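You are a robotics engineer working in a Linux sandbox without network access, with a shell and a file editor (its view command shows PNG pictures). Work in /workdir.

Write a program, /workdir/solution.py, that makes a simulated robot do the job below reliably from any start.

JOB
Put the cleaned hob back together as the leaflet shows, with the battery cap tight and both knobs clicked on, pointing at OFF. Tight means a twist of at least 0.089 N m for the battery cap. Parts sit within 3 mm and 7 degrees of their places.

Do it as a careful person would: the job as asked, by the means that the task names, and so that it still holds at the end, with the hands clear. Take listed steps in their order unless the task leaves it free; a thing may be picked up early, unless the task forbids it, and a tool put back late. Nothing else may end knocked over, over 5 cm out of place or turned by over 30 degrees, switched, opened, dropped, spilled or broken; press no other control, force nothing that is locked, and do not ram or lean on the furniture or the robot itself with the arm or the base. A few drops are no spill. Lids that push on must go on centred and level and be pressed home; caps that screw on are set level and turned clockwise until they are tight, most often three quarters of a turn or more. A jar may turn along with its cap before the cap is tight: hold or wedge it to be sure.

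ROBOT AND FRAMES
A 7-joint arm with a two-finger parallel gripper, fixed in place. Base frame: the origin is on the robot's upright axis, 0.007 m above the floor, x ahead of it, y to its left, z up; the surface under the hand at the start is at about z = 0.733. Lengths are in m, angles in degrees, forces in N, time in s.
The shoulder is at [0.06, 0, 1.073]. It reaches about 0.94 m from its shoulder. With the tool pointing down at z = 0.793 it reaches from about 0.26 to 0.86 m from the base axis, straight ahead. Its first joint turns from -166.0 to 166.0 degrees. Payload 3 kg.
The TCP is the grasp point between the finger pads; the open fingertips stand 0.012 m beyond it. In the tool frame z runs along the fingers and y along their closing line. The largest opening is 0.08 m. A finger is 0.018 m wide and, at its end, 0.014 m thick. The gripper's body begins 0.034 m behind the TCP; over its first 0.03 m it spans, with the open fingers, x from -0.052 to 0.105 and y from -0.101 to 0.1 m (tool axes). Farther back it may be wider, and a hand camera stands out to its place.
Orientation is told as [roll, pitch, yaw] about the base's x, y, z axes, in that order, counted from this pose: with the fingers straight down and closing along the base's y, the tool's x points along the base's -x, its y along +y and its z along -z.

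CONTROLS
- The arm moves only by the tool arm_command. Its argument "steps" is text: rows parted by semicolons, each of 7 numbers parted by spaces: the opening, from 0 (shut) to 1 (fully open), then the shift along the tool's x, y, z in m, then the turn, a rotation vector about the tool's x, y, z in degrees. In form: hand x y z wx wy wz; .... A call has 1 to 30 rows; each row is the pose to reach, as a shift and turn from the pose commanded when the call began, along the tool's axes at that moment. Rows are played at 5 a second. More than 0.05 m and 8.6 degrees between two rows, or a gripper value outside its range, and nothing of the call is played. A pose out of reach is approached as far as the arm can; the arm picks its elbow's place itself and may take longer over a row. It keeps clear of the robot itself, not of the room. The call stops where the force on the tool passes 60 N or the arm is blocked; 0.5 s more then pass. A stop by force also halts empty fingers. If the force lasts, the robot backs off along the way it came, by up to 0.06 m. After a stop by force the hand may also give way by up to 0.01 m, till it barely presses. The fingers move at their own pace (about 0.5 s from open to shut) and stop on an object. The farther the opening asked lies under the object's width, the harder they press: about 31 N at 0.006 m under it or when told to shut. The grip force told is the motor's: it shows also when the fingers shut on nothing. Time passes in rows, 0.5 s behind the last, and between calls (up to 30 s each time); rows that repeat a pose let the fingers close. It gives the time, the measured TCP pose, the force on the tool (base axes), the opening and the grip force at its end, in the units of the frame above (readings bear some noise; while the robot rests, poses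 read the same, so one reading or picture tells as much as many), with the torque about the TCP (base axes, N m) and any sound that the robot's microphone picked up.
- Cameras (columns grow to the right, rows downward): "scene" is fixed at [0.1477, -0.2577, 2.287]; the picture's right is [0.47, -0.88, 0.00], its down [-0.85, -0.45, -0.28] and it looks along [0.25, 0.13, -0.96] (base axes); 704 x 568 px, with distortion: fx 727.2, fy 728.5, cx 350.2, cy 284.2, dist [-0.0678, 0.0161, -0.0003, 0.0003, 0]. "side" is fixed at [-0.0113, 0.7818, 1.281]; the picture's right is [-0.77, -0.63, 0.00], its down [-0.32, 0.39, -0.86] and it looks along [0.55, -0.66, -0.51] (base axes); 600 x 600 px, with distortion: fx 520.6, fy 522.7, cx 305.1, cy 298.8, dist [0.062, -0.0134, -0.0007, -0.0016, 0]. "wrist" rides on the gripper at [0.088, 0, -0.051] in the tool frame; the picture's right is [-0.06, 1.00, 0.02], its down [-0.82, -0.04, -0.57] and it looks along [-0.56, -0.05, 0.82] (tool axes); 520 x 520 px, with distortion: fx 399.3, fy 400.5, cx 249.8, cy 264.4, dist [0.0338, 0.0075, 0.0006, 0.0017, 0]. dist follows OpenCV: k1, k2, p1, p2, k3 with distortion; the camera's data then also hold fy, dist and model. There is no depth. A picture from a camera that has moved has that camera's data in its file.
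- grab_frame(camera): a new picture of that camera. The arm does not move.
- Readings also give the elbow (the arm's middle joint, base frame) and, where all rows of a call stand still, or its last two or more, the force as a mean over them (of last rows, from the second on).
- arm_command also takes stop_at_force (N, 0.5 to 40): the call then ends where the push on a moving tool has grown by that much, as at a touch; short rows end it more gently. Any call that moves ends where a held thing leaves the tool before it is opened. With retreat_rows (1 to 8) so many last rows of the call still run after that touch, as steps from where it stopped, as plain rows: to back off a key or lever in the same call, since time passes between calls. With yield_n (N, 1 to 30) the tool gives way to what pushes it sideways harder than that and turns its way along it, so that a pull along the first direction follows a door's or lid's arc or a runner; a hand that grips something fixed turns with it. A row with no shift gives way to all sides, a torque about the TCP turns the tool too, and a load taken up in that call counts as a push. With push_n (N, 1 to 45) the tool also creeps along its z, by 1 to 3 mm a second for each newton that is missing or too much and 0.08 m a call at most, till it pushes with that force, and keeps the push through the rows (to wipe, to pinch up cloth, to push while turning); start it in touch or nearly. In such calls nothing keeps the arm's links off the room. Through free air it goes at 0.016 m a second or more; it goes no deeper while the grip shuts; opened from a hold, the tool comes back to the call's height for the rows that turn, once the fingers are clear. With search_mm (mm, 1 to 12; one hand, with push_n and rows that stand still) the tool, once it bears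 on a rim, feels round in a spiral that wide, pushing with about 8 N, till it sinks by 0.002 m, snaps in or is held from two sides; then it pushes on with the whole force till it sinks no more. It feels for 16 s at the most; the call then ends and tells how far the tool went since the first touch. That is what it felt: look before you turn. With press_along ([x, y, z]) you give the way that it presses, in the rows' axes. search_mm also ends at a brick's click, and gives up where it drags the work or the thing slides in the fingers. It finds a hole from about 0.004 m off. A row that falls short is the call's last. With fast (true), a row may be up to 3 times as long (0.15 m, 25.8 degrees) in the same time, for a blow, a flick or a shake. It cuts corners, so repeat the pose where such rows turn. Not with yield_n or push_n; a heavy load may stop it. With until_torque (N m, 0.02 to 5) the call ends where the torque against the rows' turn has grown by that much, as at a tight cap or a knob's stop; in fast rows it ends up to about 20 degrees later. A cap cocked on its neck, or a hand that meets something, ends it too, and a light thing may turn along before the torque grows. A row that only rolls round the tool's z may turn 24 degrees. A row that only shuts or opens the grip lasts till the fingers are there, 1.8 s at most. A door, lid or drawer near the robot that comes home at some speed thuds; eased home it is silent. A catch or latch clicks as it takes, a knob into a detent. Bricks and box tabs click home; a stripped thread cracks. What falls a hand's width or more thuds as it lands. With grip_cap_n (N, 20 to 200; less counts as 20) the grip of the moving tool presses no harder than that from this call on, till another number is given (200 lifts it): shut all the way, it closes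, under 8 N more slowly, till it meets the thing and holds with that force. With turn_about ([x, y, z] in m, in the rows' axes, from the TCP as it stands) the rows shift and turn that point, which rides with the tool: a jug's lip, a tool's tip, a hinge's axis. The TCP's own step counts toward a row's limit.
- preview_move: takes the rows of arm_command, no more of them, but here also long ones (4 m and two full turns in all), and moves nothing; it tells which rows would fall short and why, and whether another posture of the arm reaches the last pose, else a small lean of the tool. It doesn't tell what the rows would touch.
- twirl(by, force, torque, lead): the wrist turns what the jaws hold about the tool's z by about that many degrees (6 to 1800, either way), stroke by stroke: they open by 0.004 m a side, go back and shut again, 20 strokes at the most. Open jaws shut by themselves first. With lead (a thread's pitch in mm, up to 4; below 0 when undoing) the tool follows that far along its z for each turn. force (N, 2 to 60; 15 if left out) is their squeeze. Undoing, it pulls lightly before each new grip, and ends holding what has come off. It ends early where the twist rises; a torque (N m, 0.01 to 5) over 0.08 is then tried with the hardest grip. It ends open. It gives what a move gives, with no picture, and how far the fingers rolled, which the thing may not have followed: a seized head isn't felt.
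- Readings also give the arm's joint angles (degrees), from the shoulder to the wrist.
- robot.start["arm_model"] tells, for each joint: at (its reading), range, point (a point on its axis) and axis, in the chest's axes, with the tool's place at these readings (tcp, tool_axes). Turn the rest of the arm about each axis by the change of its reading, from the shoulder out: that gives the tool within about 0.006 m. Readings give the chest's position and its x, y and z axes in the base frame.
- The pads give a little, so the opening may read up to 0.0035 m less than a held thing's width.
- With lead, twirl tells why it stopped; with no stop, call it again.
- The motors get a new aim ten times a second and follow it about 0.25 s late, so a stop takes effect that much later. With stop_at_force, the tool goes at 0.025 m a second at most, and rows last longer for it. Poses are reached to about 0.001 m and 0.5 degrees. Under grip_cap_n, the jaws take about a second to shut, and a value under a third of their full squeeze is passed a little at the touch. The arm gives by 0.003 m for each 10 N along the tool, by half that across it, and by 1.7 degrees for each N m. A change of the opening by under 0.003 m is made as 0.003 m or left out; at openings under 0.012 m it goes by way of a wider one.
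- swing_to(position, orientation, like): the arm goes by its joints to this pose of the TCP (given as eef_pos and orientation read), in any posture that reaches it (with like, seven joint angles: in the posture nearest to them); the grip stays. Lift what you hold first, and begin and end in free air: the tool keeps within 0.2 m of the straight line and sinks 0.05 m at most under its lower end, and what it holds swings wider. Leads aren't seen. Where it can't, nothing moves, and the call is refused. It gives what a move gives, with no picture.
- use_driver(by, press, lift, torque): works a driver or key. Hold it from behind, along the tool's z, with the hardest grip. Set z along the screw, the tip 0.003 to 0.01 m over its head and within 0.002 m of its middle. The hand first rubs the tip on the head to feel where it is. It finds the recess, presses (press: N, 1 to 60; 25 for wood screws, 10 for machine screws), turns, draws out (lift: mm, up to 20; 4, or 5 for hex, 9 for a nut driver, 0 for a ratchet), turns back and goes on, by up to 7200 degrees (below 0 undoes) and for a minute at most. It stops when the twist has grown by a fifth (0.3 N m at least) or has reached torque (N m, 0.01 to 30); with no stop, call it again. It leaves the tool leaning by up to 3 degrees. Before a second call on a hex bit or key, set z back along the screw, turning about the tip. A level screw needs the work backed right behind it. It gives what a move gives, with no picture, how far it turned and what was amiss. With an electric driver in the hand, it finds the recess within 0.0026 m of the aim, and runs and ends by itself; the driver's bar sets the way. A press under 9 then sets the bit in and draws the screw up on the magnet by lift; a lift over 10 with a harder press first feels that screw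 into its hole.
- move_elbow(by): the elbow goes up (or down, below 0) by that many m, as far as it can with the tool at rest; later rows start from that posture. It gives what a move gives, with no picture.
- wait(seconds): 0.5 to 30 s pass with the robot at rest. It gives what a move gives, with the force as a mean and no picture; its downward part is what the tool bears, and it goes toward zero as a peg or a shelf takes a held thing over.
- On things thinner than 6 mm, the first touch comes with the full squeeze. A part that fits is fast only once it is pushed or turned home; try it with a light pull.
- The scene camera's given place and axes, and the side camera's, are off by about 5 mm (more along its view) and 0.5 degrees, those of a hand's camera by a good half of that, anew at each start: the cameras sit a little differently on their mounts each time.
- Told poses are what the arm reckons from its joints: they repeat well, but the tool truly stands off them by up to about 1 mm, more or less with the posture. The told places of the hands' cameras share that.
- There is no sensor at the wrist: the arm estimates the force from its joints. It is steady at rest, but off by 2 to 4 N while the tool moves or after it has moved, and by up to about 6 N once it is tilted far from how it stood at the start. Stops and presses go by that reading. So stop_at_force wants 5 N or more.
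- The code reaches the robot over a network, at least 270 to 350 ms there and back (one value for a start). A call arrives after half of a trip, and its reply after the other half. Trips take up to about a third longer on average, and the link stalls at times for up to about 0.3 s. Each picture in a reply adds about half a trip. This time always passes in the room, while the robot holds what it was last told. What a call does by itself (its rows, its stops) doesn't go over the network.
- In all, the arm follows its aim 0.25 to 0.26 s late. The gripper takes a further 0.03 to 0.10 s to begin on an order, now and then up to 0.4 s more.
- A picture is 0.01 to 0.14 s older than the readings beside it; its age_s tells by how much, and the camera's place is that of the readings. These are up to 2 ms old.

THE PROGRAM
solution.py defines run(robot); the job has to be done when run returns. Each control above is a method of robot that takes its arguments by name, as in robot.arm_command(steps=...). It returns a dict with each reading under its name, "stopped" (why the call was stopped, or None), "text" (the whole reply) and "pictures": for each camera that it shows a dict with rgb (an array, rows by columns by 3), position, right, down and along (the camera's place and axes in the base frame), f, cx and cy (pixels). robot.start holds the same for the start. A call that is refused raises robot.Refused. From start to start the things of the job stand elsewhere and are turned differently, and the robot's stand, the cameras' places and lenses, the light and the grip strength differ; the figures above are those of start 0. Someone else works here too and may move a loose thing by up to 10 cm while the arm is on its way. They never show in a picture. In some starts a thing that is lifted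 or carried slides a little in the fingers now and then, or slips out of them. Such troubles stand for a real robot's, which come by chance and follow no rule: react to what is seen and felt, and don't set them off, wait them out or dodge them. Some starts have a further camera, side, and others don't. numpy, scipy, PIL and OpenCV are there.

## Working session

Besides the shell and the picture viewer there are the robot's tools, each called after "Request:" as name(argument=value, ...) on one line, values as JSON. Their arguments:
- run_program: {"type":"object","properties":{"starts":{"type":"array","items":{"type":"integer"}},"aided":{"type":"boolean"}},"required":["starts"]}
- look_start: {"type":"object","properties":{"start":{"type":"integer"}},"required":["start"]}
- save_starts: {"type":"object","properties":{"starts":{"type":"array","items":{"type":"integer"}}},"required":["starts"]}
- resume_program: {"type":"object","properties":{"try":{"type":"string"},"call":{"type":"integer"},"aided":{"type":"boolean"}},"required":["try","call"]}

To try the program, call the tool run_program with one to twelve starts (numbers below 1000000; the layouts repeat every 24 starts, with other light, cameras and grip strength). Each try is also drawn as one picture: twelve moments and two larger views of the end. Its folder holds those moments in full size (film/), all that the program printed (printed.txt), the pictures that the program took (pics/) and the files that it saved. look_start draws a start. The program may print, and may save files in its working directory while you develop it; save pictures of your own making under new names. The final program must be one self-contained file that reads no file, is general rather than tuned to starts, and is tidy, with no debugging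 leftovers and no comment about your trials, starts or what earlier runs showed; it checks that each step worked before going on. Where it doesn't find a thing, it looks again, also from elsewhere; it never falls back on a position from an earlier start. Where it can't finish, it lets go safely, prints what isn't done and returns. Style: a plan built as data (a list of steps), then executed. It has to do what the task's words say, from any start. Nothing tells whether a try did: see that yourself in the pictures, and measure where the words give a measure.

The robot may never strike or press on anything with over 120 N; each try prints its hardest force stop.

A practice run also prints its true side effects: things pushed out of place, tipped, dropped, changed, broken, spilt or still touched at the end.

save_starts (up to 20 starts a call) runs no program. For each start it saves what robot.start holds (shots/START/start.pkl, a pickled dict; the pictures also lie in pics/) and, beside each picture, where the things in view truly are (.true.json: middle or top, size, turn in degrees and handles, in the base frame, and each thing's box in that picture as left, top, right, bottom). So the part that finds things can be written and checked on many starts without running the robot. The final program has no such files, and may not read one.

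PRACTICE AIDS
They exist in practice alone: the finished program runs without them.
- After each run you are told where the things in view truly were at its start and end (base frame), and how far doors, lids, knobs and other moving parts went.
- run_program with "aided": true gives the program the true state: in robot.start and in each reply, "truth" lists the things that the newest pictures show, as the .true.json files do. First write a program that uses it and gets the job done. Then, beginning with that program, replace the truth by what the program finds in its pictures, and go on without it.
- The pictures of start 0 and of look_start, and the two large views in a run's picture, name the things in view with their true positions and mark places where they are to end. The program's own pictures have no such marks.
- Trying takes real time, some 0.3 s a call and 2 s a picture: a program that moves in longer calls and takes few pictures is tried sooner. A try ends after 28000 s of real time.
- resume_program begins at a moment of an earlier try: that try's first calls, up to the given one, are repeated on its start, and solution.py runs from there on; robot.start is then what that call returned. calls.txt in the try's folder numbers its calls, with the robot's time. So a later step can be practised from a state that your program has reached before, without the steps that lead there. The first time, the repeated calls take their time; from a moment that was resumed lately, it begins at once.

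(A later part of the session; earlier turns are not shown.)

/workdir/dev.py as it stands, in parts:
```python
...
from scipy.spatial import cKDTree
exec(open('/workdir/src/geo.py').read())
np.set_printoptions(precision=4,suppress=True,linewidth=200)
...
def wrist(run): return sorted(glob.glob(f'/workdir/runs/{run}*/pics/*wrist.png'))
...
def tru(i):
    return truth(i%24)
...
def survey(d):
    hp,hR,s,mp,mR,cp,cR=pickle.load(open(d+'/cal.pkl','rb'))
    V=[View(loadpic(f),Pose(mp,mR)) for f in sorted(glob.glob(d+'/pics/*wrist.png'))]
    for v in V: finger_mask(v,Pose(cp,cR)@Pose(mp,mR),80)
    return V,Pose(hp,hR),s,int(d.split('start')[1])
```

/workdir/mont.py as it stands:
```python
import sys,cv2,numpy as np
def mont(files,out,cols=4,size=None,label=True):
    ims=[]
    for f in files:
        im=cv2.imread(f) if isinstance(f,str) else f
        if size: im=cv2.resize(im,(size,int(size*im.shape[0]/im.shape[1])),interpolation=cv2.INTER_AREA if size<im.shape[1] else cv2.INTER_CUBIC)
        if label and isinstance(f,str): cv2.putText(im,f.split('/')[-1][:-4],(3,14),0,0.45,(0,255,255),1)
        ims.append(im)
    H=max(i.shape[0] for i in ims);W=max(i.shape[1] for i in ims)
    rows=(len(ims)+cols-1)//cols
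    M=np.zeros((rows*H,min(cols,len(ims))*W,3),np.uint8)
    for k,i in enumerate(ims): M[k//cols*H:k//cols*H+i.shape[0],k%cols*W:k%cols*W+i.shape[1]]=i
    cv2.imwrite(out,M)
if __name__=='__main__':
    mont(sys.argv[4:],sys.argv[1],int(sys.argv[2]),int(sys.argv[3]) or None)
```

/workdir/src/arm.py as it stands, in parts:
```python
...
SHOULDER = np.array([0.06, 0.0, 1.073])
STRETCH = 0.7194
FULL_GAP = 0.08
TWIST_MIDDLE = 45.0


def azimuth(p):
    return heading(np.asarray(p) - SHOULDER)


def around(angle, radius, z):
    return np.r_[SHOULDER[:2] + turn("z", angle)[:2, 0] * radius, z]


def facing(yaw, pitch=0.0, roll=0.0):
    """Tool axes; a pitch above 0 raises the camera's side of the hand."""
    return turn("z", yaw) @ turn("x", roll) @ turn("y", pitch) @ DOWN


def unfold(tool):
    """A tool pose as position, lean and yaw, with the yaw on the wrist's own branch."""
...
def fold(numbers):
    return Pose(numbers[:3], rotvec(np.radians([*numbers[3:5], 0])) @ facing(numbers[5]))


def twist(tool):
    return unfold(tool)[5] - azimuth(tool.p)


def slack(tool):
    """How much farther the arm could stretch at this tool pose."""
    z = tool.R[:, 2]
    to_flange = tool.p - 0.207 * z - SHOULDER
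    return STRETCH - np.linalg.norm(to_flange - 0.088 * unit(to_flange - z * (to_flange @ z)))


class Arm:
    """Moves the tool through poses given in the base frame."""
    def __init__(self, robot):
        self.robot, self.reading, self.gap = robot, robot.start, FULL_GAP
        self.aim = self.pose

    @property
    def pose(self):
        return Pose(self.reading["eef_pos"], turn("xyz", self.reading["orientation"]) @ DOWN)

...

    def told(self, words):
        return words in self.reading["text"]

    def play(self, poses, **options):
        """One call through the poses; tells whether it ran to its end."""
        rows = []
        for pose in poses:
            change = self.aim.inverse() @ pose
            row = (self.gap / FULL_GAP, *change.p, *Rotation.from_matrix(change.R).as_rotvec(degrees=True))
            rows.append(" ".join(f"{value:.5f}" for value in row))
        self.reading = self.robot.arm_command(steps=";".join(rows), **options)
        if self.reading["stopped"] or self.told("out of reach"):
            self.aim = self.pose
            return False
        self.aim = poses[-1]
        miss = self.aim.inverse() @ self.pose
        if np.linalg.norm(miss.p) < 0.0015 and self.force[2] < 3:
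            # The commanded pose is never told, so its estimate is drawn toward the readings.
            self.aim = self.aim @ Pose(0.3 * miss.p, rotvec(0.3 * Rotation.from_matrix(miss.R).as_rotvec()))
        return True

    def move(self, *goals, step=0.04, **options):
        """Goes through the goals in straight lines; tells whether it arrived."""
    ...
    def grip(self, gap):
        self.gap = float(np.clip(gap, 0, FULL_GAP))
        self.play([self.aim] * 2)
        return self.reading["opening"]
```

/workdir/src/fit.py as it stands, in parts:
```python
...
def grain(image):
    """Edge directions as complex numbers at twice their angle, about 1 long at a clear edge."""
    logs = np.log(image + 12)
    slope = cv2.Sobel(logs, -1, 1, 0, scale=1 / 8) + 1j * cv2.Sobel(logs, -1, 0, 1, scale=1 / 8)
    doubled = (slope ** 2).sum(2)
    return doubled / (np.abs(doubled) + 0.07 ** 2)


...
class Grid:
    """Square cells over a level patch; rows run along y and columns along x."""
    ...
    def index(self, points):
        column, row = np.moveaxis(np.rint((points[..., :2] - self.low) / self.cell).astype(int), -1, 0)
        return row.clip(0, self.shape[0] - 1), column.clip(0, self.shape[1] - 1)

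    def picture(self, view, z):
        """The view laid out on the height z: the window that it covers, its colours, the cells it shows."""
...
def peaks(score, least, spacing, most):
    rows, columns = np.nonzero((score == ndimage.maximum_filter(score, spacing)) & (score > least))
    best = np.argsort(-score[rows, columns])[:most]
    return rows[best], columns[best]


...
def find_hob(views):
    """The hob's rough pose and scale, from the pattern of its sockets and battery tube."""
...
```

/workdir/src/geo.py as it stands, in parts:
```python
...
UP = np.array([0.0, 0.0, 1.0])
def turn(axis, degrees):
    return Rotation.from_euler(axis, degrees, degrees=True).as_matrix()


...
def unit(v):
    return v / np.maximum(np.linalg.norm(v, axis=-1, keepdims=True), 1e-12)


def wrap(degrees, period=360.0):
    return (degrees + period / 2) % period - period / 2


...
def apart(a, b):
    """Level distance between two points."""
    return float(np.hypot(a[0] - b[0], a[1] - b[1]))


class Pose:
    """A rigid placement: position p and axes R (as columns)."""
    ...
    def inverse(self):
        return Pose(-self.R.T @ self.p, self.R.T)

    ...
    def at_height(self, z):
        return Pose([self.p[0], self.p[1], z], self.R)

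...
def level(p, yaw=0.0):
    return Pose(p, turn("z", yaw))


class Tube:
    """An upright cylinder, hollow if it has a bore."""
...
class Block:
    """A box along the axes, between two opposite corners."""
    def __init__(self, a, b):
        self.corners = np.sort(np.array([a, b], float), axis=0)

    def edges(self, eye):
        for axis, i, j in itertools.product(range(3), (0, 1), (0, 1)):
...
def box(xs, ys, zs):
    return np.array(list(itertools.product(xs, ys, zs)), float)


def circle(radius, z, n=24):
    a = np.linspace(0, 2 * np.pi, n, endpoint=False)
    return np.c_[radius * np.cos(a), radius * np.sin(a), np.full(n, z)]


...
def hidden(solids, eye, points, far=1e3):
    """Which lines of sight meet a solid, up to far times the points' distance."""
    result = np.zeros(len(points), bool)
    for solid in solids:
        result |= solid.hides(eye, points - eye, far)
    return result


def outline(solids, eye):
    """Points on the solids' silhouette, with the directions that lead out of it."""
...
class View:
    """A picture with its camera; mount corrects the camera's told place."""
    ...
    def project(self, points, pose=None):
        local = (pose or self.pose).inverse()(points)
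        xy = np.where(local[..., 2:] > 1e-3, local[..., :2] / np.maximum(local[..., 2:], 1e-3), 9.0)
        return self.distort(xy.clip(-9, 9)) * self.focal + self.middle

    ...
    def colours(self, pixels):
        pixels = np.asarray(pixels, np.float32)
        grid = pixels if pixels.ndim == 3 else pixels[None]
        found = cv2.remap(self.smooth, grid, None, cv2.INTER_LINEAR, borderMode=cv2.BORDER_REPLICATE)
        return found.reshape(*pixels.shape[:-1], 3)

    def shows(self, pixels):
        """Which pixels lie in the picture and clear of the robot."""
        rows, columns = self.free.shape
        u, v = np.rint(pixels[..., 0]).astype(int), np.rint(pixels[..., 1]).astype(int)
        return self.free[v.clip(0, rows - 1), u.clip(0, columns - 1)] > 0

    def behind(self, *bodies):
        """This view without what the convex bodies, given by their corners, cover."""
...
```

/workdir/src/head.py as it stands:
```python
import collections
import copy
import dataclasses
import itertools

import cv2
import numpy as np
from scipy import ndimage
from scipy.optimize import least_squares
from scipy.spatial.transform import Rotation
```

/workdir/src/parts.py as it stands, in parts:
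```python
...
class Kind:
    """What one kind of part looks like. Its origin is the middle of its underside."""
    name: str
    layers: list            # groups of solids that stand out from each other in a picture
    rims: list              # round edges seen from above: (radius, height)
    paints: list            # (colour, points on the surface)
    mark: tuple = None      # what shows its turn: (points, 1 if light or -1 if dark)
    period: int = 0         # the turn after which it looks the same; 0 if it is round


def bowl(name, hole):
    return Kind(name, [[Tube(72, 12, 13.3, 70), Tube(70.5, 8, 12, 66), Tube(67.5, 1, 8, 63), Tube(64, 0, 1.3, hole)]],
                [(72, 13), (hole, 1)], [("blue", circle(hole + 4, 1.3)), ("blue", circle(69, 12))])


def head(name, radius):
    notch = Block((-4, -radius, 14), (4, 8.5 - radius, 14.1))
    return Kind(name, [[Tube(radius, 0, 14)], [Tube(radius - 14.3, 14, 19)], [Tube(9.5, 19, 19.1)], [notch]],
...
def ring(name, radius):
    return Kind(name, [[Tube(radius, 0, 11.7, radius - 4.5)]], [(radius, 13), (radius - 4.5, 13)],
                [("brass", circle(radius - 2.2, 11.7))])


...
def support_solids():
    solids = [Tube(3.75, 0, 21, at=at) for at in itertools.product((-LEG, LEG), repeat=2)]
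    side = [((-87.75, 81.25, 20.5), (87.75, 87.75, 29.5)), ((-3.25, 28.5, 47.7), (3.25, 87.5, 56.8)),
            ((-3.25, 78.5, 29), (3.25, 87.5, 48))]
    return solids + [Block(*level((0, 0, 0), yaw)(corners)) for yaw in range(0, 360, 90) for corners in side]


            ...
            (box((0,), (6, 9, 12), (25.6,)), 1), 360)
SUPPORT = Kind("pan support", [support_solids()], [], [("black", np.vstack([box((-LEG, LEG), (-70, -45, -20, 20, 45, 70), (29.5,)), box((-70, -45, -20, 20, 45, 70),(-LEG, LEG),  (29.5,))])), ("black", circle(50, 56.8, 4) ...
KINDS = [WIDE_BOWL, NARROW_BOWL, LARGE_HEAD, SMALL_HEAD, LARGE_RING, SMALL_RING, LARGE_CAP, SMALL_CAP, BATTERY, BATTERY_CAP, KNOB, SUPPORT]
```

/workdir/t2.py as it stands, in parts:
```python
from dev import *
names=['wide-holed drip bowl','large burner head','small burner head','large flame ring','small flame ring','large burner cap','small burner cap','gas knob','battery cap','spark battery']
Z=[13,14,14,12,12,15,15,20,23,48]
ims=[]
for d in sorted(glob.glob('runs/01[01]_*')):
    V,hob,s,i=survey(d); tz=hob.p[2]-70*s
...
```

```bash
cd /workdir && python3 - <<'EOF'
s=open('src/parts.py').read()
s=s.replace("[[Tube(radius, 0, 11.7, radius - 4.5)]], [(radius, 13), (radius - 4.5, 13)],\n                [","[[Tube(radius, 0, 11.6, radius - 4.5)], [Tube(radius, 11.6, 11.7, radius - 4.5)]],\n                [(radius, 13), (radius - 4.5, 13)], [")
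s=s.replace('''

def bowl(name''','''

# Ranges of log red/green and log blue/green against the hob's white, and of log brightness against the ground.
PAINTS = {"black": ((-0.15, -0.17, -9), (0.15, 0.13, -0.3)), "grey": ((-0.08, -0.1, -0.4), (0.08, 0.1, 9)),
          "white": ((-0.16, -0.08, -0.15), (0.08, 0.2, 9)), "blue": ((-9, 0.08, -9), (0.06, 9, 0.2)),
          "brass": ((0.04, -9, -1.2), (0.45, -0.33, 9)), "green": ((-9, -0.6, -9), (0.08, -0.06, -0.15)),
          "red": ((0.5, -0.25, -9), (9, 9, 9))}


def bowl(name''',1)
open('src/parts.py','w').write(s)
EOF
cat > src/find.py <<'EOF'
# ---------------------------------------------------------------- finding the parts

def usual_colour(views, pose, scale, points, solids=()):
    """The median colour of a shape's points, where they are in sight."""
    seen = []
    for view in views:
        pixels = view.project(pose(points * scale))
        shown = view.shows(pixels) & ~hidden(solids, pose.inverse()(view.pose.p) / scale, points, far=0.998)
        seen.extend(view.colours(pixels)[shown])
    return np.median(seen, axis=0) + 6 if len(seen) > 2 else None


def showing(views, point):
    """The views that show a point, nearest first."""
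    return sorted((view for view in views if view.shows(view.project(point))),
                  key=lambda view: np.linalg.norm(view.pose.p - point))


class Finder:
    """Finds parts that stand upright on a level patch, in a set of views."""

    def __init__(self, views, low, high, floor, scale, white):
        self.views, self.floor, self.scale, self.white = views, floor, scale, white
        self.grid = Grid(low, high, 1.5 * scale)
        self.fields = {}

    def field(self, height):
        """The edges that the views agree on at a height in mm over the floor."""
        if height not in self.fields:
            total, count = np.zeros(self.grid.shape, np.complex64), np.full(self.grid.shape, 0.5, np.float32)
            for view in self.views:
                window, image, shown = self.grid.picture(view, self.floor + height * self.scale)
                total[window] += grain(image) * shown
                count[window] += shown
            self.fields[height] = total / count
        return self.fields[height]

    def match(self, height, points, normals, blur):
        """How well the edges follow an outline, for each place of its middle."""
        half = int(np.abs(points[:, :2]).max() / 1.5) + 6
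        kernel = np.zeros((2 * half + 1,) * 2, np.complex64)
        columns, rows = np.rint(points[:, :2] / 1.5).astype(int).T + half
        np.add.at(kernel, (rows, columns), (normals[:, :2] @ [1, 1j]) ** 2 / len(points))
        return sum(cv2.filter2D(part(self.field(height)), -1, cv2.GaussianBlur(part(kernel), (0, 0), blur))
                   for part in (np.real, np.imag))

    def candidates(self, kind):
        if kind.rims:
            yaws = [0]
            scores = [sum(self.match(z, circle(r, 0, 200), circle(1, 0, 200), 0.5) for r, z in kind.rims)]
        else:
            yaws = range(0, kind.period, 5)
            points, normals = outline(kind.solids, 1e4 * UP + 1)
            scores = [self.match(23, points @ turn("z", -yaw), normals @ turn("z", -yaw), 1.5) for yaw in yaws]
        best = np.argmax(scores, axis=0)
        return [level([*self.grid.xy[cell], self.floor], yaws[best[cell]])
                for cell in zip(*peaks(np.max(scores, axis=0), 0.05, 15, 25))]

    def turned_to_mark(self, views, kind, pose):
        points, sign = kind.mark
        yaws = np.arange(0, 360, 3)
        places = pose.p + np.einsum("aij,nj->ani", turn("z", yaws), points) * self.scale
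        score = np.zeros(len(yaws))
        for view in views:
            pixels = view.project(places)
            blue = np.log(view.colours(pixels)[..., 2] + 10)
            score += sign * ((blue - np.median(blue)) * view.shows(pixels)).mean(1)
        return level(pose.p, yaws[score.argmax()])

    def painted_right(self, views, kind, pose):
        ground = usual_colour(views, pose, self.scale, circle(kind.radius + 12, 0), kind.solids)
        for paint, points in kind.paints:
            colour = usual_colour(views, pose, self.scale, points, kind.solids)
            if colour is None or ground is None:
                return False
            red, green, blue = np.log(colour / self.white)
            tone = np.array([red - green, blue - green, np.log(colour[1] / ground[1])])
            if (tone < PAINTS[paint][0]).any() or (tone > PAINTS[paint][1]).any():
                return False
        return True

    def find(self, kind):
        """The fits of all parts of this kind, best first."""
        found = []
        for pose in self.candidates(kind):
            views = showing(self.views, pose.p)[:4]
            if kind.mark:
                pose = self.turned_to_mark(views, kind, pose)
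            if self.painted_right(views, kind, pose):
                result = fit(views, kind.layers, pose, self.scale, [2, 2, 0, 0, 0, 5 * bool(kind.period)])
                if result.support > 0.3:
                    found.append(result)
        found.sort(key=lambda result: -result.support)
        return [a for k, a in enumerate(found) if all(apart(a.pose.p, b.pose.p) > 0.02 for b in found[:k])]
EOF
python3 - <<'EOF'
s=open('/workdir/src/parts.py').read()
s=s.replace('''0 if it is round
''','''0 if it is round

    @property
    def solids(self):
        return [solid for layer in self.layers for solid in layer]

    @property
    def radius(self):
        return self.rims[0][0] if self.rims else LEG
''')
open('/workdir/src/parts.py','w').write(s)
EOF
cat > t3.py <<'EOF'
from dev import *
TN={'battery':'spark battery','knob':'gas knob'}
S=collections.defaultdict(list)
for d in sorted(glob.glob('runs/01[01]_*')):
    V,hob,s,i=survey(d); tz=hob.p[2]-70*s; t0=time.time()
    white=usual_colour(V[15:],hob,s,box(range(-200,201,50),(-130,-70,0,90),(0,)))
    V=[v.behind(hob(box((-220,220),(-145,145),(-70,0))*s)) for v in V]
    F=Finder(V,(-.1,-.85),(1.05,.9),tz,s,white); o=[]
    for k in KINDS:
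        T=[t for t in tru(i) if t['name']==TN.get(k.name,k.name)]; R=F.find(k)
        for t in T:
            m=[r for r in R if apart(r.pose.p,t['centre'])<.008]
            if not m: o.append('MISS '+k.name); continue
            R=[r for r in R if r is not m[0]]; S[k.name].append([m[0].support,apart(m[0].pose.p,t['centre'])*1e3,abs(wrap(m[0].pose.yaw-t['yaw'],k.period)) if k.period else 0])
        for r in R: o.append('%s %.2f (%s)'%(k.name,r.support,','.join(t['name'] for t in tru(i) if apart(r.pose.p,t['centre'])<.03) or r.pose.p[:2].round(2)))
    print(i,'%.1fs'%(time.time()-t0),o)
for k in S: print(k.ljust(32),np.min(S[k],0).round(2),np.max(S[k],0).round(2))
EOF
python3 t3.py
```

```text
16 7.5s ['wide-holed drip bowl 0.37 (narrow-holed drip bowl)', 'small burner head 0.38 (large burner head)', 'small burner head 0.32 ([ 0.87 -0.19])', 'small flame ring 0.39 (large flame ring)', 'large burner cap 0.36 ([0.77 0.68])', 'small burner cap 0.53 ([ 0.99 -0.49])', 'small burner cap 0.46 ([ 0.95 -0.48])', 'small burner cap 0.39 (gas knob)', 'small burner cap 0.38 (gas knob)', 'small burner cap 0.35 ([0.65 0.7 ])', 'knob 0.42 ([ 0.92 -0.09])', 'MISS pan support']
19 9.0s ['large burner head 0.39 ([ 1.03 -0.7 ])', 'large burner head 0.33 ([0.89 0.85])', 'large burner head 0.32 ([ 1.03 -0.58])', 'small burner head 0.42 ([0.55 0.67])', 'small burner head 0.37 ([0.83 0.59])', 'small burner head 0.37 ([0.8  0.81])', 'small burner head 0.35 ([0.96 0.47])', 'small burner head 0.33 ([0.89 0.85])', 'large burner cap 0.48 ([ 1.01 -0.55])', 'small burner cap 0.40 ([ 1.01 -0.56])', 'small burner cap 0.38 (gas knob)', 'small burner cap 0.35 (large burner cap)', 'small burner cap 0.33 ([0.95 0.51])', 'small burner cap 0.31 (gas knob)', 'knob 0.33 ([0.82 0.82])']
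4 7.4s ['wide-holed drip bowl 0.30 (narrow-holed drip bowl)', 'small burner head 0.37 (large burner head)', 'small flame ring 0.49 (large flame ring)', 'large burner cap 0.47 ([ 0.98 -0.3 ])', 'small burner cap 0.33 ([ 0.97 -0.29])', 'knob 0.42 (large burner head)', 'MISS pan support', 'MISS pan support']
8 7.8s ['wide-holed drip bowl 0.32 (narrow-holed drip bowl)', 'large burner head 0.33 ([1.03 0.27])', 'small burner head 0.49 ([1.01 0.27])', 'small burner head 0.37 ([ 0.91 -0.53])', 'small burner head 0.34 ([0.99 0.21])', 'small burner head 0.31 (large burner head)', 'large burner cap 0.33 (small burner cap)', 'small burner cap 0.42 (gas knob)', 'small burner cap 0.38 (gas knob)', 'knob 0.36 ([0.78 0.61])', 'pan support 0.35 ([ 0.27 -0.39])']
0 7.8s ['large burner head 0.32 ([ 0.85 -0.12])', 'small burner head 0.41 ([1.01 0.17])', 'large flame ring 0.43 ([0.93 0.45])', 'small burner cap 0.47 ([0.97 0.2 ])', 'small burner cap 0.42 ([ 0.85 -0.01])', 'small burner cap 0.36 (gas knob)', 'small burner cap 0.32 (large burner cap)', 'battery cap 0.46 ([ 1.01 -0.42])', 'knob 0.46 ([0.97 0.2 ])', 'knob 0.40 ([ 0.98 -0.13])', 'MISS pan support', 'pan support 0.43 ([0.37 0.19])']
11 7.1s ['wide-holed drip bowl 0.33 (narrow-holed drip bowl)', 'large burner head 0.31 ([ 0.96 -0.37])', 'small burner head 0.31 (large burner head)', 'small burner cap 0.45 (gas knob)', 'small burner cap 0.34 (gas knob)', 'knob 0.43 ([0.95 0.34])', 'MISS pan support', 'pan support 0.38 ([0.35 0.37])']
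13 7.6s ['wide-holed drip bowl 0.44 (narrow-holed drip bowl)', 'small burner head 0.42 ([0.91 0.23])', 'small burner head 0.40 ([1.01 0.28])', 'large burner cap 0.45 ([ 1.   -0.41])', 'small burner cap 0.38 (gas knob)', 'small burner cap 0.33 (large burner cap)', 'small burner cap 0.31 ([0.67 0.71])', 'MISS pan support', 'pan support 0.42 ([0.47 0.33])']
2 9.1s ['large burner head 0.39 ([ 0.88 -0.14])', 'large burner head 0.32 ([ 1.01 -0.46])', 'small burner head 0.43 ([0.87 0.13])', 'small burner head 0.31 ([0.88 0.01])', 'small burner head 0.31 (large burner head)', 'large flame ring 0.41 ([0.93 0.43])', 'large flame ring 0.31 (small flame ring)', 'large flame ring 0.30 (small burner cap)', 'small flame ring 0.45 (large flame ring)', 'large burner cap 0.35 ([0.87 0.  ])', 'knob 0.43 ([ 0.98 -0.48])']
20 7.9s ['wide-holed drip bowl 0.47 (narrow-holed drip bowl)', 'small burner head 0.37 ([ 0.8  -0.21])', 'small burner head 0.32 ([ 0.79 -0.26])', 'small burner head 0.32 (large burner head)', 'large burner cap 0.47 ([ 0.88 -0.66])', 'small burner cap 0.38 (gas knob)', 'small burner cap 0.36 ([0.77 0.79])', 'small burner cap 0.33 ([ 0.86 -0.66])', 'small burner cap 0.32 ([1.05 0.32])', 'small burner cap 0.30 (gas knob)', 'MISS pan support', 'pan support 0.49 ([0.39 0.05])']
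21 9.0s ['large burner head 0.40 ([0.57 0.71])', 'large burner head 0.38 ([0.59 0.69])', 'large burner head 0.34 ([0.74 0.87])', 'small burner head 0.44 ([0.59 0.69])', 'small burner head 0.34 ([0.57 0.67])', 'small burner head 0.34 ([0.74 0.87])', 'small burner head 0.30 ([1.01 0.49])', 'large flame ring 0.32 (small flame ring)', 'small flame ring 0.47 (large flame ring)', 'large burner cap 0.32 ([-0.05  0.79])', 'small burner cap 0.37 (large burner cap)', 'small burner cap 0.35 ([-0.05  0.78])', 'battery 0.38 (small burner head)']
22 7.0s ['wide-holed drip bowl 0.40 (narrow-holed drip bowl)', 'large burner head 0.41 ([0.78 0.14])', 'small burner head 0.41 ([0.78 0.14])', 'small burner head 0.34 ([ 0.92 -0.01])', 'small burner head 0.33 (large burner head)', 'MISS pan support', 'pan support 0.47 ([0.37 0.23])']
7 8.5s ['wide-holed drip bowl 0.34 (narrow-holed drip bowl)', 'large burner head 0.38 ([0.82 0.2 ])', 'small burner head 0.46 ([0.82 0.19])', 'small burner head 0.40 ([0.93 0.39])', 'small burner head 0.35 (large burner head)', 'small burner head 0.32 ([ 1.04 -0.29])', 'small burner cap 0.37 ([1.02 0.55])', 'battery 0.39 (small burner head)', 'pan support 0.39 ([0.36 0.31])', 'pan support 0.36 ([ 0.42 -0.22])']
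wide-holed drip bowl             [0.71 0.37 0.  ] [0.92 1.57 0.  ]
narrow-holed drip bowl           [0.75 0.19 0.  ] [0.96 1.68 0.  ]
large burner head                [0.63 0.16 0.18] [0.74 2.07 2.21]
small burner head                [0.66 0.23 0.03] [0.8  1.93 1.93]
large flame ring                 [0.55 0.2  0.  ] [0.95 5.45 0.  ]
small flame ring                 [0.8  0.09 0.  ] [0.96 1.42 0.  ]
large burner cap                 [0.83 0.13 0.  ] [1.   1.82 0.  ]
small burner cap                 [0.84 0.2  0.  ] [1.  1.8 0. ]
battery                          [0.81 0.33 0.  ] [0.96 1.47 0.  ]
battery cap                      [0.85 0.35 0.  ] [1.   1.74 0.  ]
knob                             [0.89 0.03 0.11] [0.99 1.87 2.16]
pan support                      [0.98 0.13 0.05] [1.   1.22 0.5 ]
```

```bash
cd /workdir && python3 - <<'EOF'
s=open('/workdir/src/parts.py').read()
a=s.index('SUPPORT = '); b=s.index('KINDS =')
s=s[:a]+'''SUPPORT = Kind("pan support", [support_solids()], [], [("black", box((-LEG, LEG), (-25, -15, 15, 25), (29.5,)))],
               period=90)
'''+s[b:]
open('/workdir/src/parts.py','w').write(s)
EOF
sed -i 's/result.support > 0.3/result.support > 0.5/; s/kind.period, 5)/kind.period, 3)/' src/find.py
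sed -i 's/^            R=\[r for r in R if r is not m\[0\]\];/            if apart(m[0].pose.p,t["centre"])>.003: print(i,k.name); mont([draw(v,traced(v,k.layers,m[0].pose,s)[1]) for v in showing(V,m[0].pose.p)[:4]],"v\/bad.png",4,350)\n&/' t3.py; python3 t3.py
```

```text
16 9.8s ['small burner cap 0.53 ([ 0.99 -0.49])']
19 large flame ring
19 12.0s []
4 10.0s ['MISS pan support']
8 8.8s ['MISS pan support']
0 11.1s []
11 9.7s []
13 10.1s []
2 9.7s ['MISS pan support', 'MISS pan support']
20 large flame ring
20 9.2s ['MISS pan support']
21 11.0s []
22 9.0s []
7 9.7s []
wide-holed drip bowl             [0.71 0.37 0.  ] [0.92 1.57 0.  ]
narrow-holed drip bowl           [0.75 0.19 0.  ] [0.96 1.68 0.  ]
large burner head                [0.63 0.16 0.18] [0.74 2.07 2.21]
small burner head                [0.66 0.23 0.03] [0.8  1.93 1.93]
large flame ring                 [0.55 0.2  0.  ] [0.95 5.45 0.  ]
small flame ring                 [0.8  0.09 0.  ] [0.96 1.42 0.  ]
large burner cap                 [0.83 0.13 0.  ] [1.   1.82 0.  ]
small burner cap                 [0.84 0.2  0.  ] [1.  1.8 0. ]
battery                          [0.81 0.33 0.  ] [0.96 1.47 0.  ]
battery cap                      [0.85 0.35 0.  ] [1.   1.74 0.  ]
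knob                             [0.89 0.03 0.11] [0.99 1.87 2.16]
pan support                      [0.97 0.13 0.04] [1.   1.36 0.5 ]
```

View /workdir/v/bad.png

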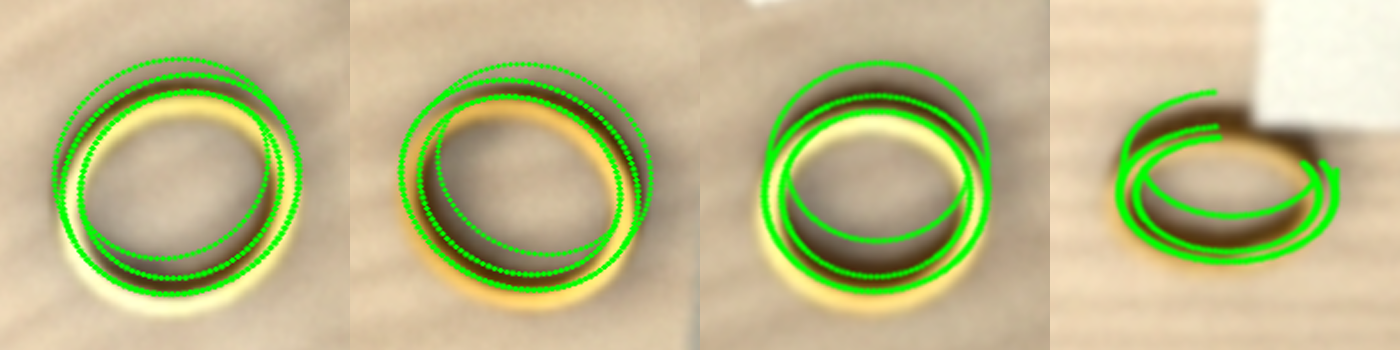

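```bash
cd /workdir
python3 - <<'EOF'
s=open('/workdir/src/arm.py').read()
s=s.replace('''def slack(tool):
    """How much farther the arm could stretch at this tool pose."""
    z = tool.R[:, 2]
    to_flange = tool.p - 0.207 * z - SHOULDER
    return STRETCH - np.linalg.norm(to_flange - 0.088 * unit(to_flange - z * (to_flange @ z)))
''','''def wrist(tool):
    """Where the forearm ends."""
    z = tool.R[:, 2]
    to_flange = tool.p - 0.207 * z - SHOULDER
    return SHOULDER + to_flange - 0.088 * unit(to_flange - z * (to_flange @ z))


def slack(tool):
    """How much farther the arm could stretch at this tool pose."""
    return STRETCH - np.linalg.norm(wrist(tool) - SHOULDER)


def fingers(gap):
    """The fingers as boxes in the tool frame."""
    pieces = ((0.009, 0.0135, -0.007, 0.012), (0.01, 0.021, -0.014, -0.007), (0.011, 0.027, -0.036, -0.014))
    return [box((-half, half), (side * gap / 2, side * (gap / 2 + thick)), z)
            for half, thick, *z in pieces for side in (-1, 1)]
''')
s=s.replace('''TWIST_MIDDLE = 45.0
''','''TWIST_MIDDLE, TWIST_RANGE = 45.0, 152.0
HAND = [box(*spans) / 1000 for spans in (
    ((-20, 20), (-102, 102), (-100, -34)), ((-52, -28), (-17, 17), (-83, -45)), ((75, 114), (-20, 20), (-78, -42)),
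    ((30, 85), (-20, 20), (-95, -65)), ((-62, 44), (-62, 44), (-160, -100)))]
''')
s=s.replace('''        self.aim = self.pose

    @property
    def pose''','''        self.aim = self.pose
        self.sounds = []

    @property
    def pose''')
s=s.replace('''    def told(self, words):
        return words in self.reading["text"]
''','''    @property
    def opening(self):
        return self.reading["opening"]

    def told(self, words):
        return words in self.reading["text"]

    def call(self, control, **arguments):
        self.reading = {**self.reading, **getattr(self.robot, control)(**arguments)}
        self.sounds += re.findall(r"\\w+", " ".join(re.findall("heard:(.*)", self.reading["text"])))
        return self.reading
''').replace('''        self.reading = self.robot.arm_command(steps=";".join(rows), **options)
        if self.reading["stopped"] or self.told("out of reach"):''','''        if self.call("arm_command", steps=";".join(rows), **options)["stopped"] or self.told("out of reach"):''').replace('''        self.play([self.aim] * 2)
        return self.reading["opening"]''','''        self.play([self.aim] * 2)
        return self.opening''')
open('/workdir/src/arm.py','w').write(s)
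s=open('/workdir/src/head.py').read()
open('/workdir/src/head.py','w').write(s.replace("import itertools\n","import itertools\nimport re\n"))
s=open('/workdir/src/geo.py').read()
s=s.replace('''def circle(radius''','''def skin(boxes, step):
    """Points all over the faces of boxes that are given by their corners."""
    found = []
    for corners in boxes:
        low, high = corners.min(0), corners.max(0)
        points = box(*(np.linspace(a, b, int((b - a) / step) + 2) for a, b in zip(low, high)))
        found.append(points[((points == low) | (points == high)).any(1)])
    return np.vstack(found)


def circle(radius''').replace('''        self.corners = np.sort(np.array([a, b], float), axis=0)
''','''        self.corners = np.sort(np.array([a, b], float), axis=0)
        self.z = self.corners[:, 2]
''')
open('/workdir/src/geo.py','w').write(s)
s=open('/workdir/src/find.py').read()
s=s.replace("0.05, 15, 25))]","0.05, 15, 25 if kind.paints else 5))]")
open('/workdir/src/find.py','w').write(s)
EOF
cat > src/hobmodel.py <<'EOF'
# ---------------------------------------------------------------- the hob, in mm at full size

USUAL_PLATE_HEIGHT = 0.81
BODY = Block((-220, -145, -70), (220, 145, 0))
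LEFT_BURNER, RIGHT_BURNER = (-105, 40), (105, 40)
LEFT_SPINDLE, RIGHT_SPINDLE = (-105, -108), (105, -108)
BATTERY_TUBE = (0, -108)
SPARE_PLACES = [(-168, -100, 0), (168, -100, 0)]
LEG = 84.5
SOCKETS = [(x + i * LEG, y + j * LEG) for x, y in (LEFT_BURNER, RIGHT_BURNER) for i in (-1, 1) for j in (-1, 1)]
HOB_MARKS = ([Tube(9.3, 0, 4.8, 5.8, at) for at in SOCKETS] + [Tube(10.8, 0, 12, 0, BATTERY_TUBE)]
             + [Tube(2.85, 0, 14, 0, at) for at in (LEFT_SPINDLE, RIGHT_SPINDLE)]
             + [Tube(8.5, 5, 18, 0, at) for at in (LEFT_BURNER, RIGHT_BURNER)])
HOB_SOLIDS = [BODY, *HOB_MARKS, Tube(38.5, 0, 5, 0, LEFT_BURNER), Tube(30.5, 0, 5, 0, RIGHT_BURNER),
              Tube(3, 0, 27, 0, (-105, 6)), Tube(3, 0, 27, 0, (105, 14))]
EOF
cat > src/parts.py <<'EOF'
# ---------------------------------------------------------------- the parts, in mm at full size

# Ranges of log red/green and log blue/green against the hob's white, and of log brightness against the ground.
PAINTS = {"black": ((-0.15, -0.17, -9), (0.15, 0.13, -0.3)), "grey": ((-0.08, -0.1, -0.4), (0.08, 0.1, 9)),
          "white": ((-0.16, -0.08, -0.15), (0.08, 0.2, 9)), "blue": ((-9, 0.08, -9), (0.06, 9, 0.2)),
          "brass": ((0.04, -9, -1.2), (0.45, -0.33, 9)), "green": ((-9, -0.6, -9), (0.08, -0.06, -0.15)),
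          "red": ((0.5, -0.25, -9), (9, 9, 9))}
ALL_ROUND = range(0, 360, 15)


@dataclasses.dataclass(eq=False)
class Hold:
    """A way to pinch a part."""
    width: float
    tips: float             # the fingertips' height over the part's underside
    spare: float = 5        # room beside each open finger
    at: tuple = (0, 0)      # the pinch's offset from the part's axis, across and along the closing line
    yaws: tuple = ALL_ROUND
    roll: float = 0
    cost: float = 0

    def gap(self, scale, spare=None):
        return min(self.width * scale + (spare or self.spare) / 500, FULL_GAP)

    def tool(self, scale, yaw, pitch):
        """The tool's pose in the part's frame."""
        sin, cos = np.sin(np.radians(pitch)), np.cos(np.radians(pitch))
        over_tips = np.array([max(0.012 * sin - 0.009 * cos, 0), 0, 0.012 * cos + 0.009 * abs(sin)])
        place = np.array([*self.at, self.tips]) * scale + turn("x", self.roll) @ over_tips
        return Pose(turn("z", yaw) @ place, facing(yaw, pitch, self.roll))


@dataclasses.dataclass(eq=False)
class Kind:
    """One kind of part. Its origin is the middle of its underside."""
    name: str
    radius: float
    layers: list            # groups of solids that stand out from each other in a picture
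    rims: list              # round edges seen from above: (radius, height)
    paints: list            # (colour, points on the surface)
    holds: list
    entry: float            # how high over its seat it can first meet something
    mark: tuple = None      # what shows its turn: (points, 1 if light or -1 if dark)
    period: int = 0         # the turn after which it looks the same; 0 if it is round
    droop: float = 0        # how far it sags in the pinch, in degrees

    @property
    def solids(self):
        return [solid for layer in self.layers for solid in layer]

    @property
    def height(self):
        return max(solid.z[1] for solid in self.solids)

    @property
    def hull(self):
        return np.vstack([circle(self.radius, z) for z in (0, self.height)])


def bowl(name, hole):
    wall = [Tube(72, 12, 13.3, 70), Tube(70.5, 8, 12, 66), Tube(67.5, 1, 8, 63), Tube(64, 0, 1.3, hole)]
    return Kind(name, 72, [wall], rims=[(72, 13), (hole, 5)],
                paints=[("blue", circle(hole + 6, 1.3)), ("blue", circle(68, 12))],
                holds=[Hold(3.6, 6, at=(0, -68.3 * side), roll=14 * side) for side in (-1, 1)], entry=50, droop=17)


def head(name, radius):
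    boss, notch = radius - 14.3, Block((-4, -radius, 14), (4, 8.5 - radius, 14.1))
    beside_notch = [yaw for yaw in ALL_ROUND if abs(wrap(yaw, 180)) >= 30]
    return Kind(name, radius, [[Tube(radius, 0, 14)], [Tube(boss, 14, 19)], [Tube(9.5, 19, 19.1)], [notch]],
                rims=[(radius, 13), (9.5, 19)], paints=[("grey", circle(radius - 5, 14)), ("grey", circle(12.5, 19))],
                holds=[Hold(2 * radius, 2.5, yaws=beside_notch), Hold(2 * boss, 14.7, 4, cost=60)], entry=23,
                mark=(box((-2, 0, 2), (2 - radius, 5 - radius), (14,)), -1), period=360)


def ring(name, radius):
    bore = radius - 4.5
    return Kind(name, radius, [[Tube(radius, 0, 11.6, bore)], [Tube(radius, 11.6, 11.7, bore)]],
                rims=[(radius, 13), (bore, 13)], paints=[("brass", circle(radius - 2.2, 11.7))],
                holds=[Hold(2 * radius, 2.5)], entry=8)


def cap(name, radius):
    return Kind(name, radius, [[Tube(radius, 8, 15), Tube(radius - 5.7, 0, 8)]], rims=[(radius, 13)],
                paints=[("black", circle(radius - 2.5, 15)), ("black", circle(9, 15))],
                holds=[Hold(2 * radius, 8.7)], entry=9)


def support():
    solids = [Tube(3.75, 0, 21, at=at) for at in itertools.product((-LEG, LEG), repeat=2)]
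    side = [((-87.75, 81.25, 20.5), (87.75, 87.75, 29.5)), ((-3.25, 28.5, 47.7), (3.25, 87.5, 56.8)),
            ((-3.25, 78.5, 29), (3.25, 87.5, 48))]
    solids += [Block(*level((0, 0, 0), yaw)(corners)) for yaw in range(0, 360, 90) for corners in side]
    return Kind("pan support", 124, [solids], rims=[], paints=[], entry=8, period=90,
                holds=[Hold(6.5, 44, 8, at=(x, 0), yaws=range(0, 360, 90)) for x in (-38, 38)])


def knob():
    body = [Tube(18, 0, 8), Block((-5, -16.5, 7), (5, 16.5, 25.5))]
    stripe = box((0,), (6, 9, 12), (25.6,))
    return Kind("knob", 18, [body, [Block((-1.8, 3, 25.5), (1.8, 15, 25.6))]], rims=[(18, 5)],
                paints=[("black", circle(14, 8)), ("white", stripe)], entry=13, mark=(stripe, 1), period=360,
                holds=[Hold(10, 9.5, yaws=(90, 270)), Hold(36, 1.5, cost=15)])


WIDE_BOWL, NARROW_BOWL = bowl("wide-holed drip bowl", 40.7), bowl("narrow-holed drip bowl", 32.7)
LARGE_HEAD, SMALL_HEAD = head("large burner head", 38), head("small burner head", 30)
LARGE_RING, SMALL_RING = ring("large flame ring", 29.5), ring("small flame ring", 21.5)
LARGE_CAP, SMALL_CAP = cap("large burner cap", 29.7), cap("small burner cap", 21.7)
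BATTERY = Kind("battery", 7, [[Tube(7, 0, 48.5)]], rims=[(7, 48)], holds=[Hold(14, 38, 8)], entry=43,
               paints=[("white", circle(3, 48.5)), ("green", circle(7.1, 12))])
BATTERY_CAP = Kind("battery cap", 15, [[Tube(15, 0, 23)]], rims=[(15, 23)], paints=[("red", circle(11, 23))],
                   holds=[Hold(30, 7)], entry=16)
KNOB, SUPPORT = knob(), support()
EOF
cat > src/room.py <<'EOF'
# ---------------------------------------------------------------- keeping clear

TABLE_AREA = (-0.2, -0.95), (1.15, 1.0)
MARGIN_COSTS = {0: 1000, 2: 40, 4: 20, 8: 8, 14: 3}
HAND_SKIN = skin(HAND, 0.008)
FOREARM_SKIN = skin([box((-0.15, 0.04), (-0.11, 0.11), (-0.06, -0.06))], 0.012)


class Room:
    """The heights of all that stands on the table, for keeping the arm clear of it."""

    grid = Grid(*TABLE_AREA, 0.002)

    def __init__(self, heights):
        self.widened = {}
        for margin in MARGIN_COSTS:
            disc = cv2.getStructuringElement(cv2.MORPH_ELLIPSE, (margin + 1,) * 2)
            self.widened[margin] = cv2.dilate(heights, disc)

    @classmethod
    def stamp(cls, heights, solids, pose, scale, radius):
        """Raises the heights to the tops of the solids."""
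        near = np.nonzero(np.abs(cls.grid.xy - pose.p[:2]).max(2) < radius * scale + 0.002)
        frame = level(pose.p, pose.yaw).inverse()
        feet = frame(np.c_[cls.grid.xy[near], np.full(len(near[0]), pose.p[2])]) / scale
        for solid in solids:
            top = np.where(hidden([solid], 1e5 * UP, feet), pose.p[2] + solid.z[1] * scale, 0)
            heights[near] = np.maximum(heights[near], top)

    def overlap(self, points, margin):
        """How far the points would have to rise to pass all things at a margin in mm."""
        return (self.widened[margin][self.grid.index(points)] - points[:, 2]).max()

    @staticmethod
    def body(tool):
        return np.vstack([tool(HAND_SKIN), level(wrist(tool), azimuth(wrist(tool)))(FOREARM_SKIN)])

    def cost(self, tool, finger_skin):
        """How awkward a tool pose is: 1000 or more where it can't be taken."""
        off_middle = abs(twist(tool) - TWIST_MIDDLE)
        if slack(tool) < 0 or off_middle > TWIST_RANGE:
            return 1000
        tips, body = tool(finger_skin), self.body(tool)
        cost = off_middle / 100 + 60 * max(1 - slack(tool) / 0.015, 0) ** 2
        for margin, weight in MARGIN_COSTS.items():
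            cost += weight * sum([self.overlap(tips, margin) > 0, self.overlap(body, margin) > -margin / 1000])
        return cost

    def route(self, start, goal, carried):
        """Poses that lead up, over and down to the goal, with the carried points (tool frame) kept clear."""
        ends = [np.r_[azimuth(t.p), apart(t.p, SHOULDER), t.p[2], unfold(t)[3:]] for t in (start, goal)]
        routes = []
        for limit in (1.0, 0.72, 0.62, 0.5):
            inner = [np.minimum(end, [np.inf, limit, *[np.inf] * 4]) for end in ends]
            stops = [ends[0], *inner, ends[1]]
            way = [row for a, b in zip(stops, stops[1:]) for row in np.linspace(
                a, b, int(np.ceil((np.abs(b - a) / [3, 0.025, 1, 5, 5, 6]).max())) + 1)[1:]]
            poses = [start] + [fold(np.r_[around(*row[:3]), row[3:]]) for row in way]
            height = 0.015 + max(t.p[2] + self.overlap(np.vstack([t(carried), self.body(t)]), 14) for t in poses)
            poses = [t.at_height(max(height, t.p[2])) for t in poses]
            short = min(slack(start), slack(goal), 0.01) - min(map(slack, poses))
            routes.append((height + 100 * max(short, 0) + 0.001 * len(poses), poses + [goal]))
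        return min(routes, key=lambda route: route[0])[1]
EOF
cat > build.sh <<'EOF'
#!/bin/bash
cd /workdir
python3 - "$@" <<'PY'
import sys
names=['geo','arm','hobmodel','parts','fit','find','room','scene','job']+sys.argv[1:]
open('solution.py','w').write(open('src/head.py').read().rstrip()+'\n\n'+'\n\n\n'.join(open(f'src/{n}.py').read().strip('\n') for n in names)+'\n')
PY
python3 -c "import solution" && wc -l solution.py
EOF
chmod +x build.sh
cat > src/scene.py <<'EOF'
# ---------------------------------------------------------------- what the robot knows

class Setback(Exception):
    """Something didn't go as it should."""


class Scene:
    """Looks with the wrist camera, and keeps where the hob and the parts are."""

    def __init__(self, arm):
        self.arm, self.mount = arm, Pose()
        self.camera = arm.pose.inverse() @ self.look().told

    def look(self):
        view = View(self.arm.call("grab_frame", camera="wrist")["pictures"]["wrist"], self.mount)
        return view.behind(*map(self.arm.pose, fingers(self.arm.opening)))

    def station(self, point, axes, distance=0.0):
        """The tool pose that has the camera look at a point from a distance."""
        return Pose(point - axes @ self.camera([0, 0, distance]), axes)

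    def tour(self, stations):
        """Pictures from tool poses that lie high over everything."""
        views = []
        for station in stations:
            self.arm.move(station)
            views.append(self.look())
        return views

    def survey(self):
        self.arm.move(self.arm.pose.at_height(1.1))
        near = [self.station(around(a, 0.36, 1.22), facing(a, 24)) for a in np.linspace(-50, 85, 6)]
        views = self.tour(near)
        pose, scale = find_hob(views)
        middle = azimuth(pose.p)
        self.arm.move(Pose(pose.p + 0.27 * UP, facing(middle)))
        close = self.tour(self.station(pose.p, facing(middle + turned, pitch), distance) for turned, pitch, distance in
                          ((0, 25, 0.28), (-80, 12, 0.25), (0, -12, 0.24), (85, 12, 0.25), (170, 20, 0.25)))
        far = [self.station(around(a, 0.77, 1.22), facing(a + 180, 38)) for a in middle + np.linspace(-60, 60, 13)]
        self.arm.move(Pose(around(middle - 30, 0.6, 1.13), facing(middle + 150, 38)))
        views += self.tour(far)
EOF
cat > src/job.py <<'EOF'
def run(robot):
    s=Scene(Arm(robot)); s.survey(); print(s.arm.reading['text']); print(list(robot.grab_frame(camera='wrist')))
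EOF
./build.sh
```

```text
859 solution.py
```

Request:
run_program(starts=[8,19,20], aided=true)

```text
start 8: the program ran to its end; ended at 76 s after 53 calls; force stops 0; side effects: none; picture: runs/012_start8/film.png
truly, at the start (base frame, m): demonstration hob middle [0.45, -0.033, 0.778], turned -101.0 degrees; wide-holed drip bowl middle [0.636, 0.307, 0.738], turned 156.0 degrees; large burner head middle [0.655, 0.002, 0.74], turned 27.0 degrees; large flame ring middle [0.86, 0.225, 0.737], turned 65.0 degrees; large burner cap middle [0.698, -0.164, 0.738], turned -88.0 degrees; pan support middle [0.425, 0.33, 0.76], turned 86.0 degrees; narrow-holed drip bowl middle [0.669, -0.486, 0.738], turned -88.0 degrees; small burner head middle [0.683, -0.339, 0.74], turned -180.0 degrees; small flame ring middle [0.697, 0.414, 0.737], turned 96.0 degrees; small burner cap middle [0.594, -0.639, 0.738], turned -78.0 degrees; pan support middle [0.355, -0.394, 0.76], turned -96.0 degrees; spark battery middle [0.292, -0.576, 0.756], turned -28.0 degrees; gas knob middle [0.362, -0.546, 0.744], turned 93.0 degrees; gas knob middle [0.618, 0.502, 0.744], turned -85.0 degrees; battery cap middle [0.493, 0.514, 0.743], turned -68.0 degrees
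truly, at the end (base frame, m): demonstration hob middle [0.45, -0.033, 0.778], turned -101.0 degrees; wide-holed drip bowl middle [0.636, 0.307, 0.738], turned 156.0 degrees; large burner head middle [0.655, 0.002, 0.74], turned 27.0 degrees; large flame ring middle [0.86, 0.225, 0.737], turned 65.0 degrees; large burner cap middle [0.698, -0.164, 0.738], turned -88.0 degrees; pan support middle [0.425, 0.33, 0.76], turned 86.0 degrees; narrow-holed drip bowl middle [0.669, -0.486, 0.738], turned -88.0 degrees; small burner head middle [0.683, -0.339, 0.74], turned -180.0 degrees; small flame ring middle [0.697, 0.414, 0.737], turned 96.0 degrees; small burner cap middle [0.594, -0.639, 0.738], turned -78.0 degrees; pan support middle [0.355, -0.394, 0.76], turned -96.0 degrees; spark battery middle [0.292, -0.576, 0.756], turned -28.0 degrees; gas knob middle [0.362, -0.546, 0.744], turned 93.0 degrees; gas knob middle [0.618, 0.502, 0.744], turned -85.0 degrees; battery cap middle [0.493, 0.514, 0.743], turned -68.0 degrees
taken
['stopped', 'text', 'taken', 'truth', 'pictures']

start 19: the program ran to its end; ended at 72 s after 53 calls; force stops 0; side effects: none; picture: runs/012_start19/film.png
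truly, at the start (base frame, m): demonstration hob middle [0.342, 0.323, 0.783], turned -47.0 degrees; wide-holed drip bowl middle [0.4, 0.798, 0.743], turned -40.0 degrees; large burner head middle [0.497, 0.501, 0.746], turned -8.0 degrees; large flame ring middle [0.887, 0.155, 0.742], turned -166.0 degrees; large burner cap middle [0.248, 0.717, 0.744], turned -29.0 degrees; pan support middle [0.07, 0.53, 0.765], turned -57.0 degrees; narrow-holed drip bowl middle [0.64, 0.111, 0.743], turned -170.0 degrees; small burner head middle [0.827, 0.043, 0.746], turned -72.0 degrees; small flame ring middle [0.649, 0.357, 0.742], turned 170.0 degrees; small burner cap middle [0.578, 0.355, 0.744], turned -48.0 degrees; pan support middle [0.5, 0.002, 0.765], turned -52.0 degrees; spark battery middle [0.516, -0.143, 0.761], turned 65.0 degrees; gas knob middle [0.757, 0.019, 0.749], turned -144.0 degrees; gas knob middle [0.122, 0.715, 0.749], turned 176.0 degrees; battery cap middle [-0.03, 0.611, 0.748], turned 4.0 degrees; hob leaflet middle [0.668, 0.604, 0.862], turned -50.0 degrees
truly, at the end (base frame, m): demonstration hob middle [0.342, 0.323, 0.783], turned -47.0 degrees; wide-holed drip bowl middle [0.4, 0.798, 0.743], turned -40.0 degrees; large burner head middle [0.497, 0.501, 0.746], turned -8.0 degrees; large flame ring middle [0.887, 0.155, 0.742], turned -166.0 degrees; large burner cap middle [0.248, 0.717, 0.744], turned -29.0 degrees; pan support middle [0.07, 0.53, 0.765], turned -57.0 degrees; narrow-holed drip bowl middle [0.64, 0.111, 0.743], turned -170.0 degrees; small burner head middle [0.827, 0.043, 0.746], turned -72.0 degrees; small flame ring middle [0.649, 0.357, 0.742], turned 170.0 degrees; small burner cap middle [0.578, 0.355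, 0.744], turned -48.0 degrees; pan support middle [0.5, 0.002, 0.765], turned -52.0 degrees; spark battery middle [0.516, -0.143, 0.761], turned 65.0 degrees; gas knob middle [0.757, 0.019, 0.749], turned -144.0 degrees; gas knob middle [0.122, 0.715, 0.749], turned 176.0 degrees; battery cap middle [-0.03, 0.611, 0.748], turned 4.0 degrees; hob leaflet middle [0.668, 0.604, 0.862], turned -50.0 degrees
taken
['stopped', 'text', 'taken', 'truth', 'pictures']

start 20: the program ran to its end; ended at 81 s after 53 calls; force stops 0; side effects: none; picture: runs/012_start20/film.png
truly, at the start (base frame, m): demonstration hob middle [0.473, -0.157, 0.788], turned -13.0 degrees; wide-holed drip bowl middle [0.548, -0.473, 0.747], turned -81.0 degrees; large burner head middle [0.52, 0.452, 0.749], turned 50.0 degrees; large flame ring middle [0.756, -0.373, 0.746], turned -120.0 degrees; large burner cap middle [0.658, 0.375, 0.747], turned 66.0 degrees; pan support middle [0.417, 0.132, 0.769], turned -17.0 degrees; narrow-holed drip bowl middle [0.709, 0.184, 0.747], turned -40.0 degrees; small burner head middle [0.596, 0.09, 0.749], turned 39.0 degrees; small flame ring middle [0.554, -0.58, 0.746], turned -45.0 degrees; small burner cap middle [0.366, 0.319, 0.747], turned -32.0 degrees; pan support middle [0.315, -0.434, 0.769], turned -99.0 degrees; spark battery middle [0.261, -0.607, 0.765], turned 126.0 degrees; gas knob middle [0.696, -0.529, 0.753], turned -74.0 degrees; gas knob middle [0.427, 0.294, 0.753], turned 167.0 degrees; battery cap middle [0.501, -0.586, 0.752], turned -116.0 degrees
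truly, at the end (base frame, m): demonstration hob middle [0.473, -0.157, 0.788], turned -13.0 degrees; wide-holed drip bowl middle [0.548, -0.473, 0.747], turned -81.0 degrees; large burner head middle [0.52, 0.452, 0.749], turned 50.0 degrees; large flame ring middle [0.756, -0.373, 0.746], turned -120.0 degrees; large burner cap middle [0.658, 0.375, 0.747], turned 66.0 degrees; pan support middle [0.417, 0.132, 0.769], turned -17.0 degrees; narrow-holed drip bowl middle [0.709, 0.184, 0.747], turned -40.0 degrees; small burner head middle [0.596, 0.09, 0.749], turned 39.0 degrees; small flame ring middle [0.554, -0.58, 0.746], turned -45.0 degrees; small burner cap middle [0.366, 0.319, 0.747], turned -32.0 degrees; pan support middle [0.315, -0.434, 0.769], turned -99.0 degrees; spark battery middle [0.261, -0.607, 0.765], turned 126.0 degrees; gas knob middle [0.696, -0.529, 0.753], turned -74.0 degrees; gas knob middle [0.427, 0.294, 0.753], turned 167.0 degrees; battery cap middle [0.501, -0.586, 0.752], turned -116.0 degrees
taken
['stopped', 'text', 'taken', 'truth', 'pictures']
```

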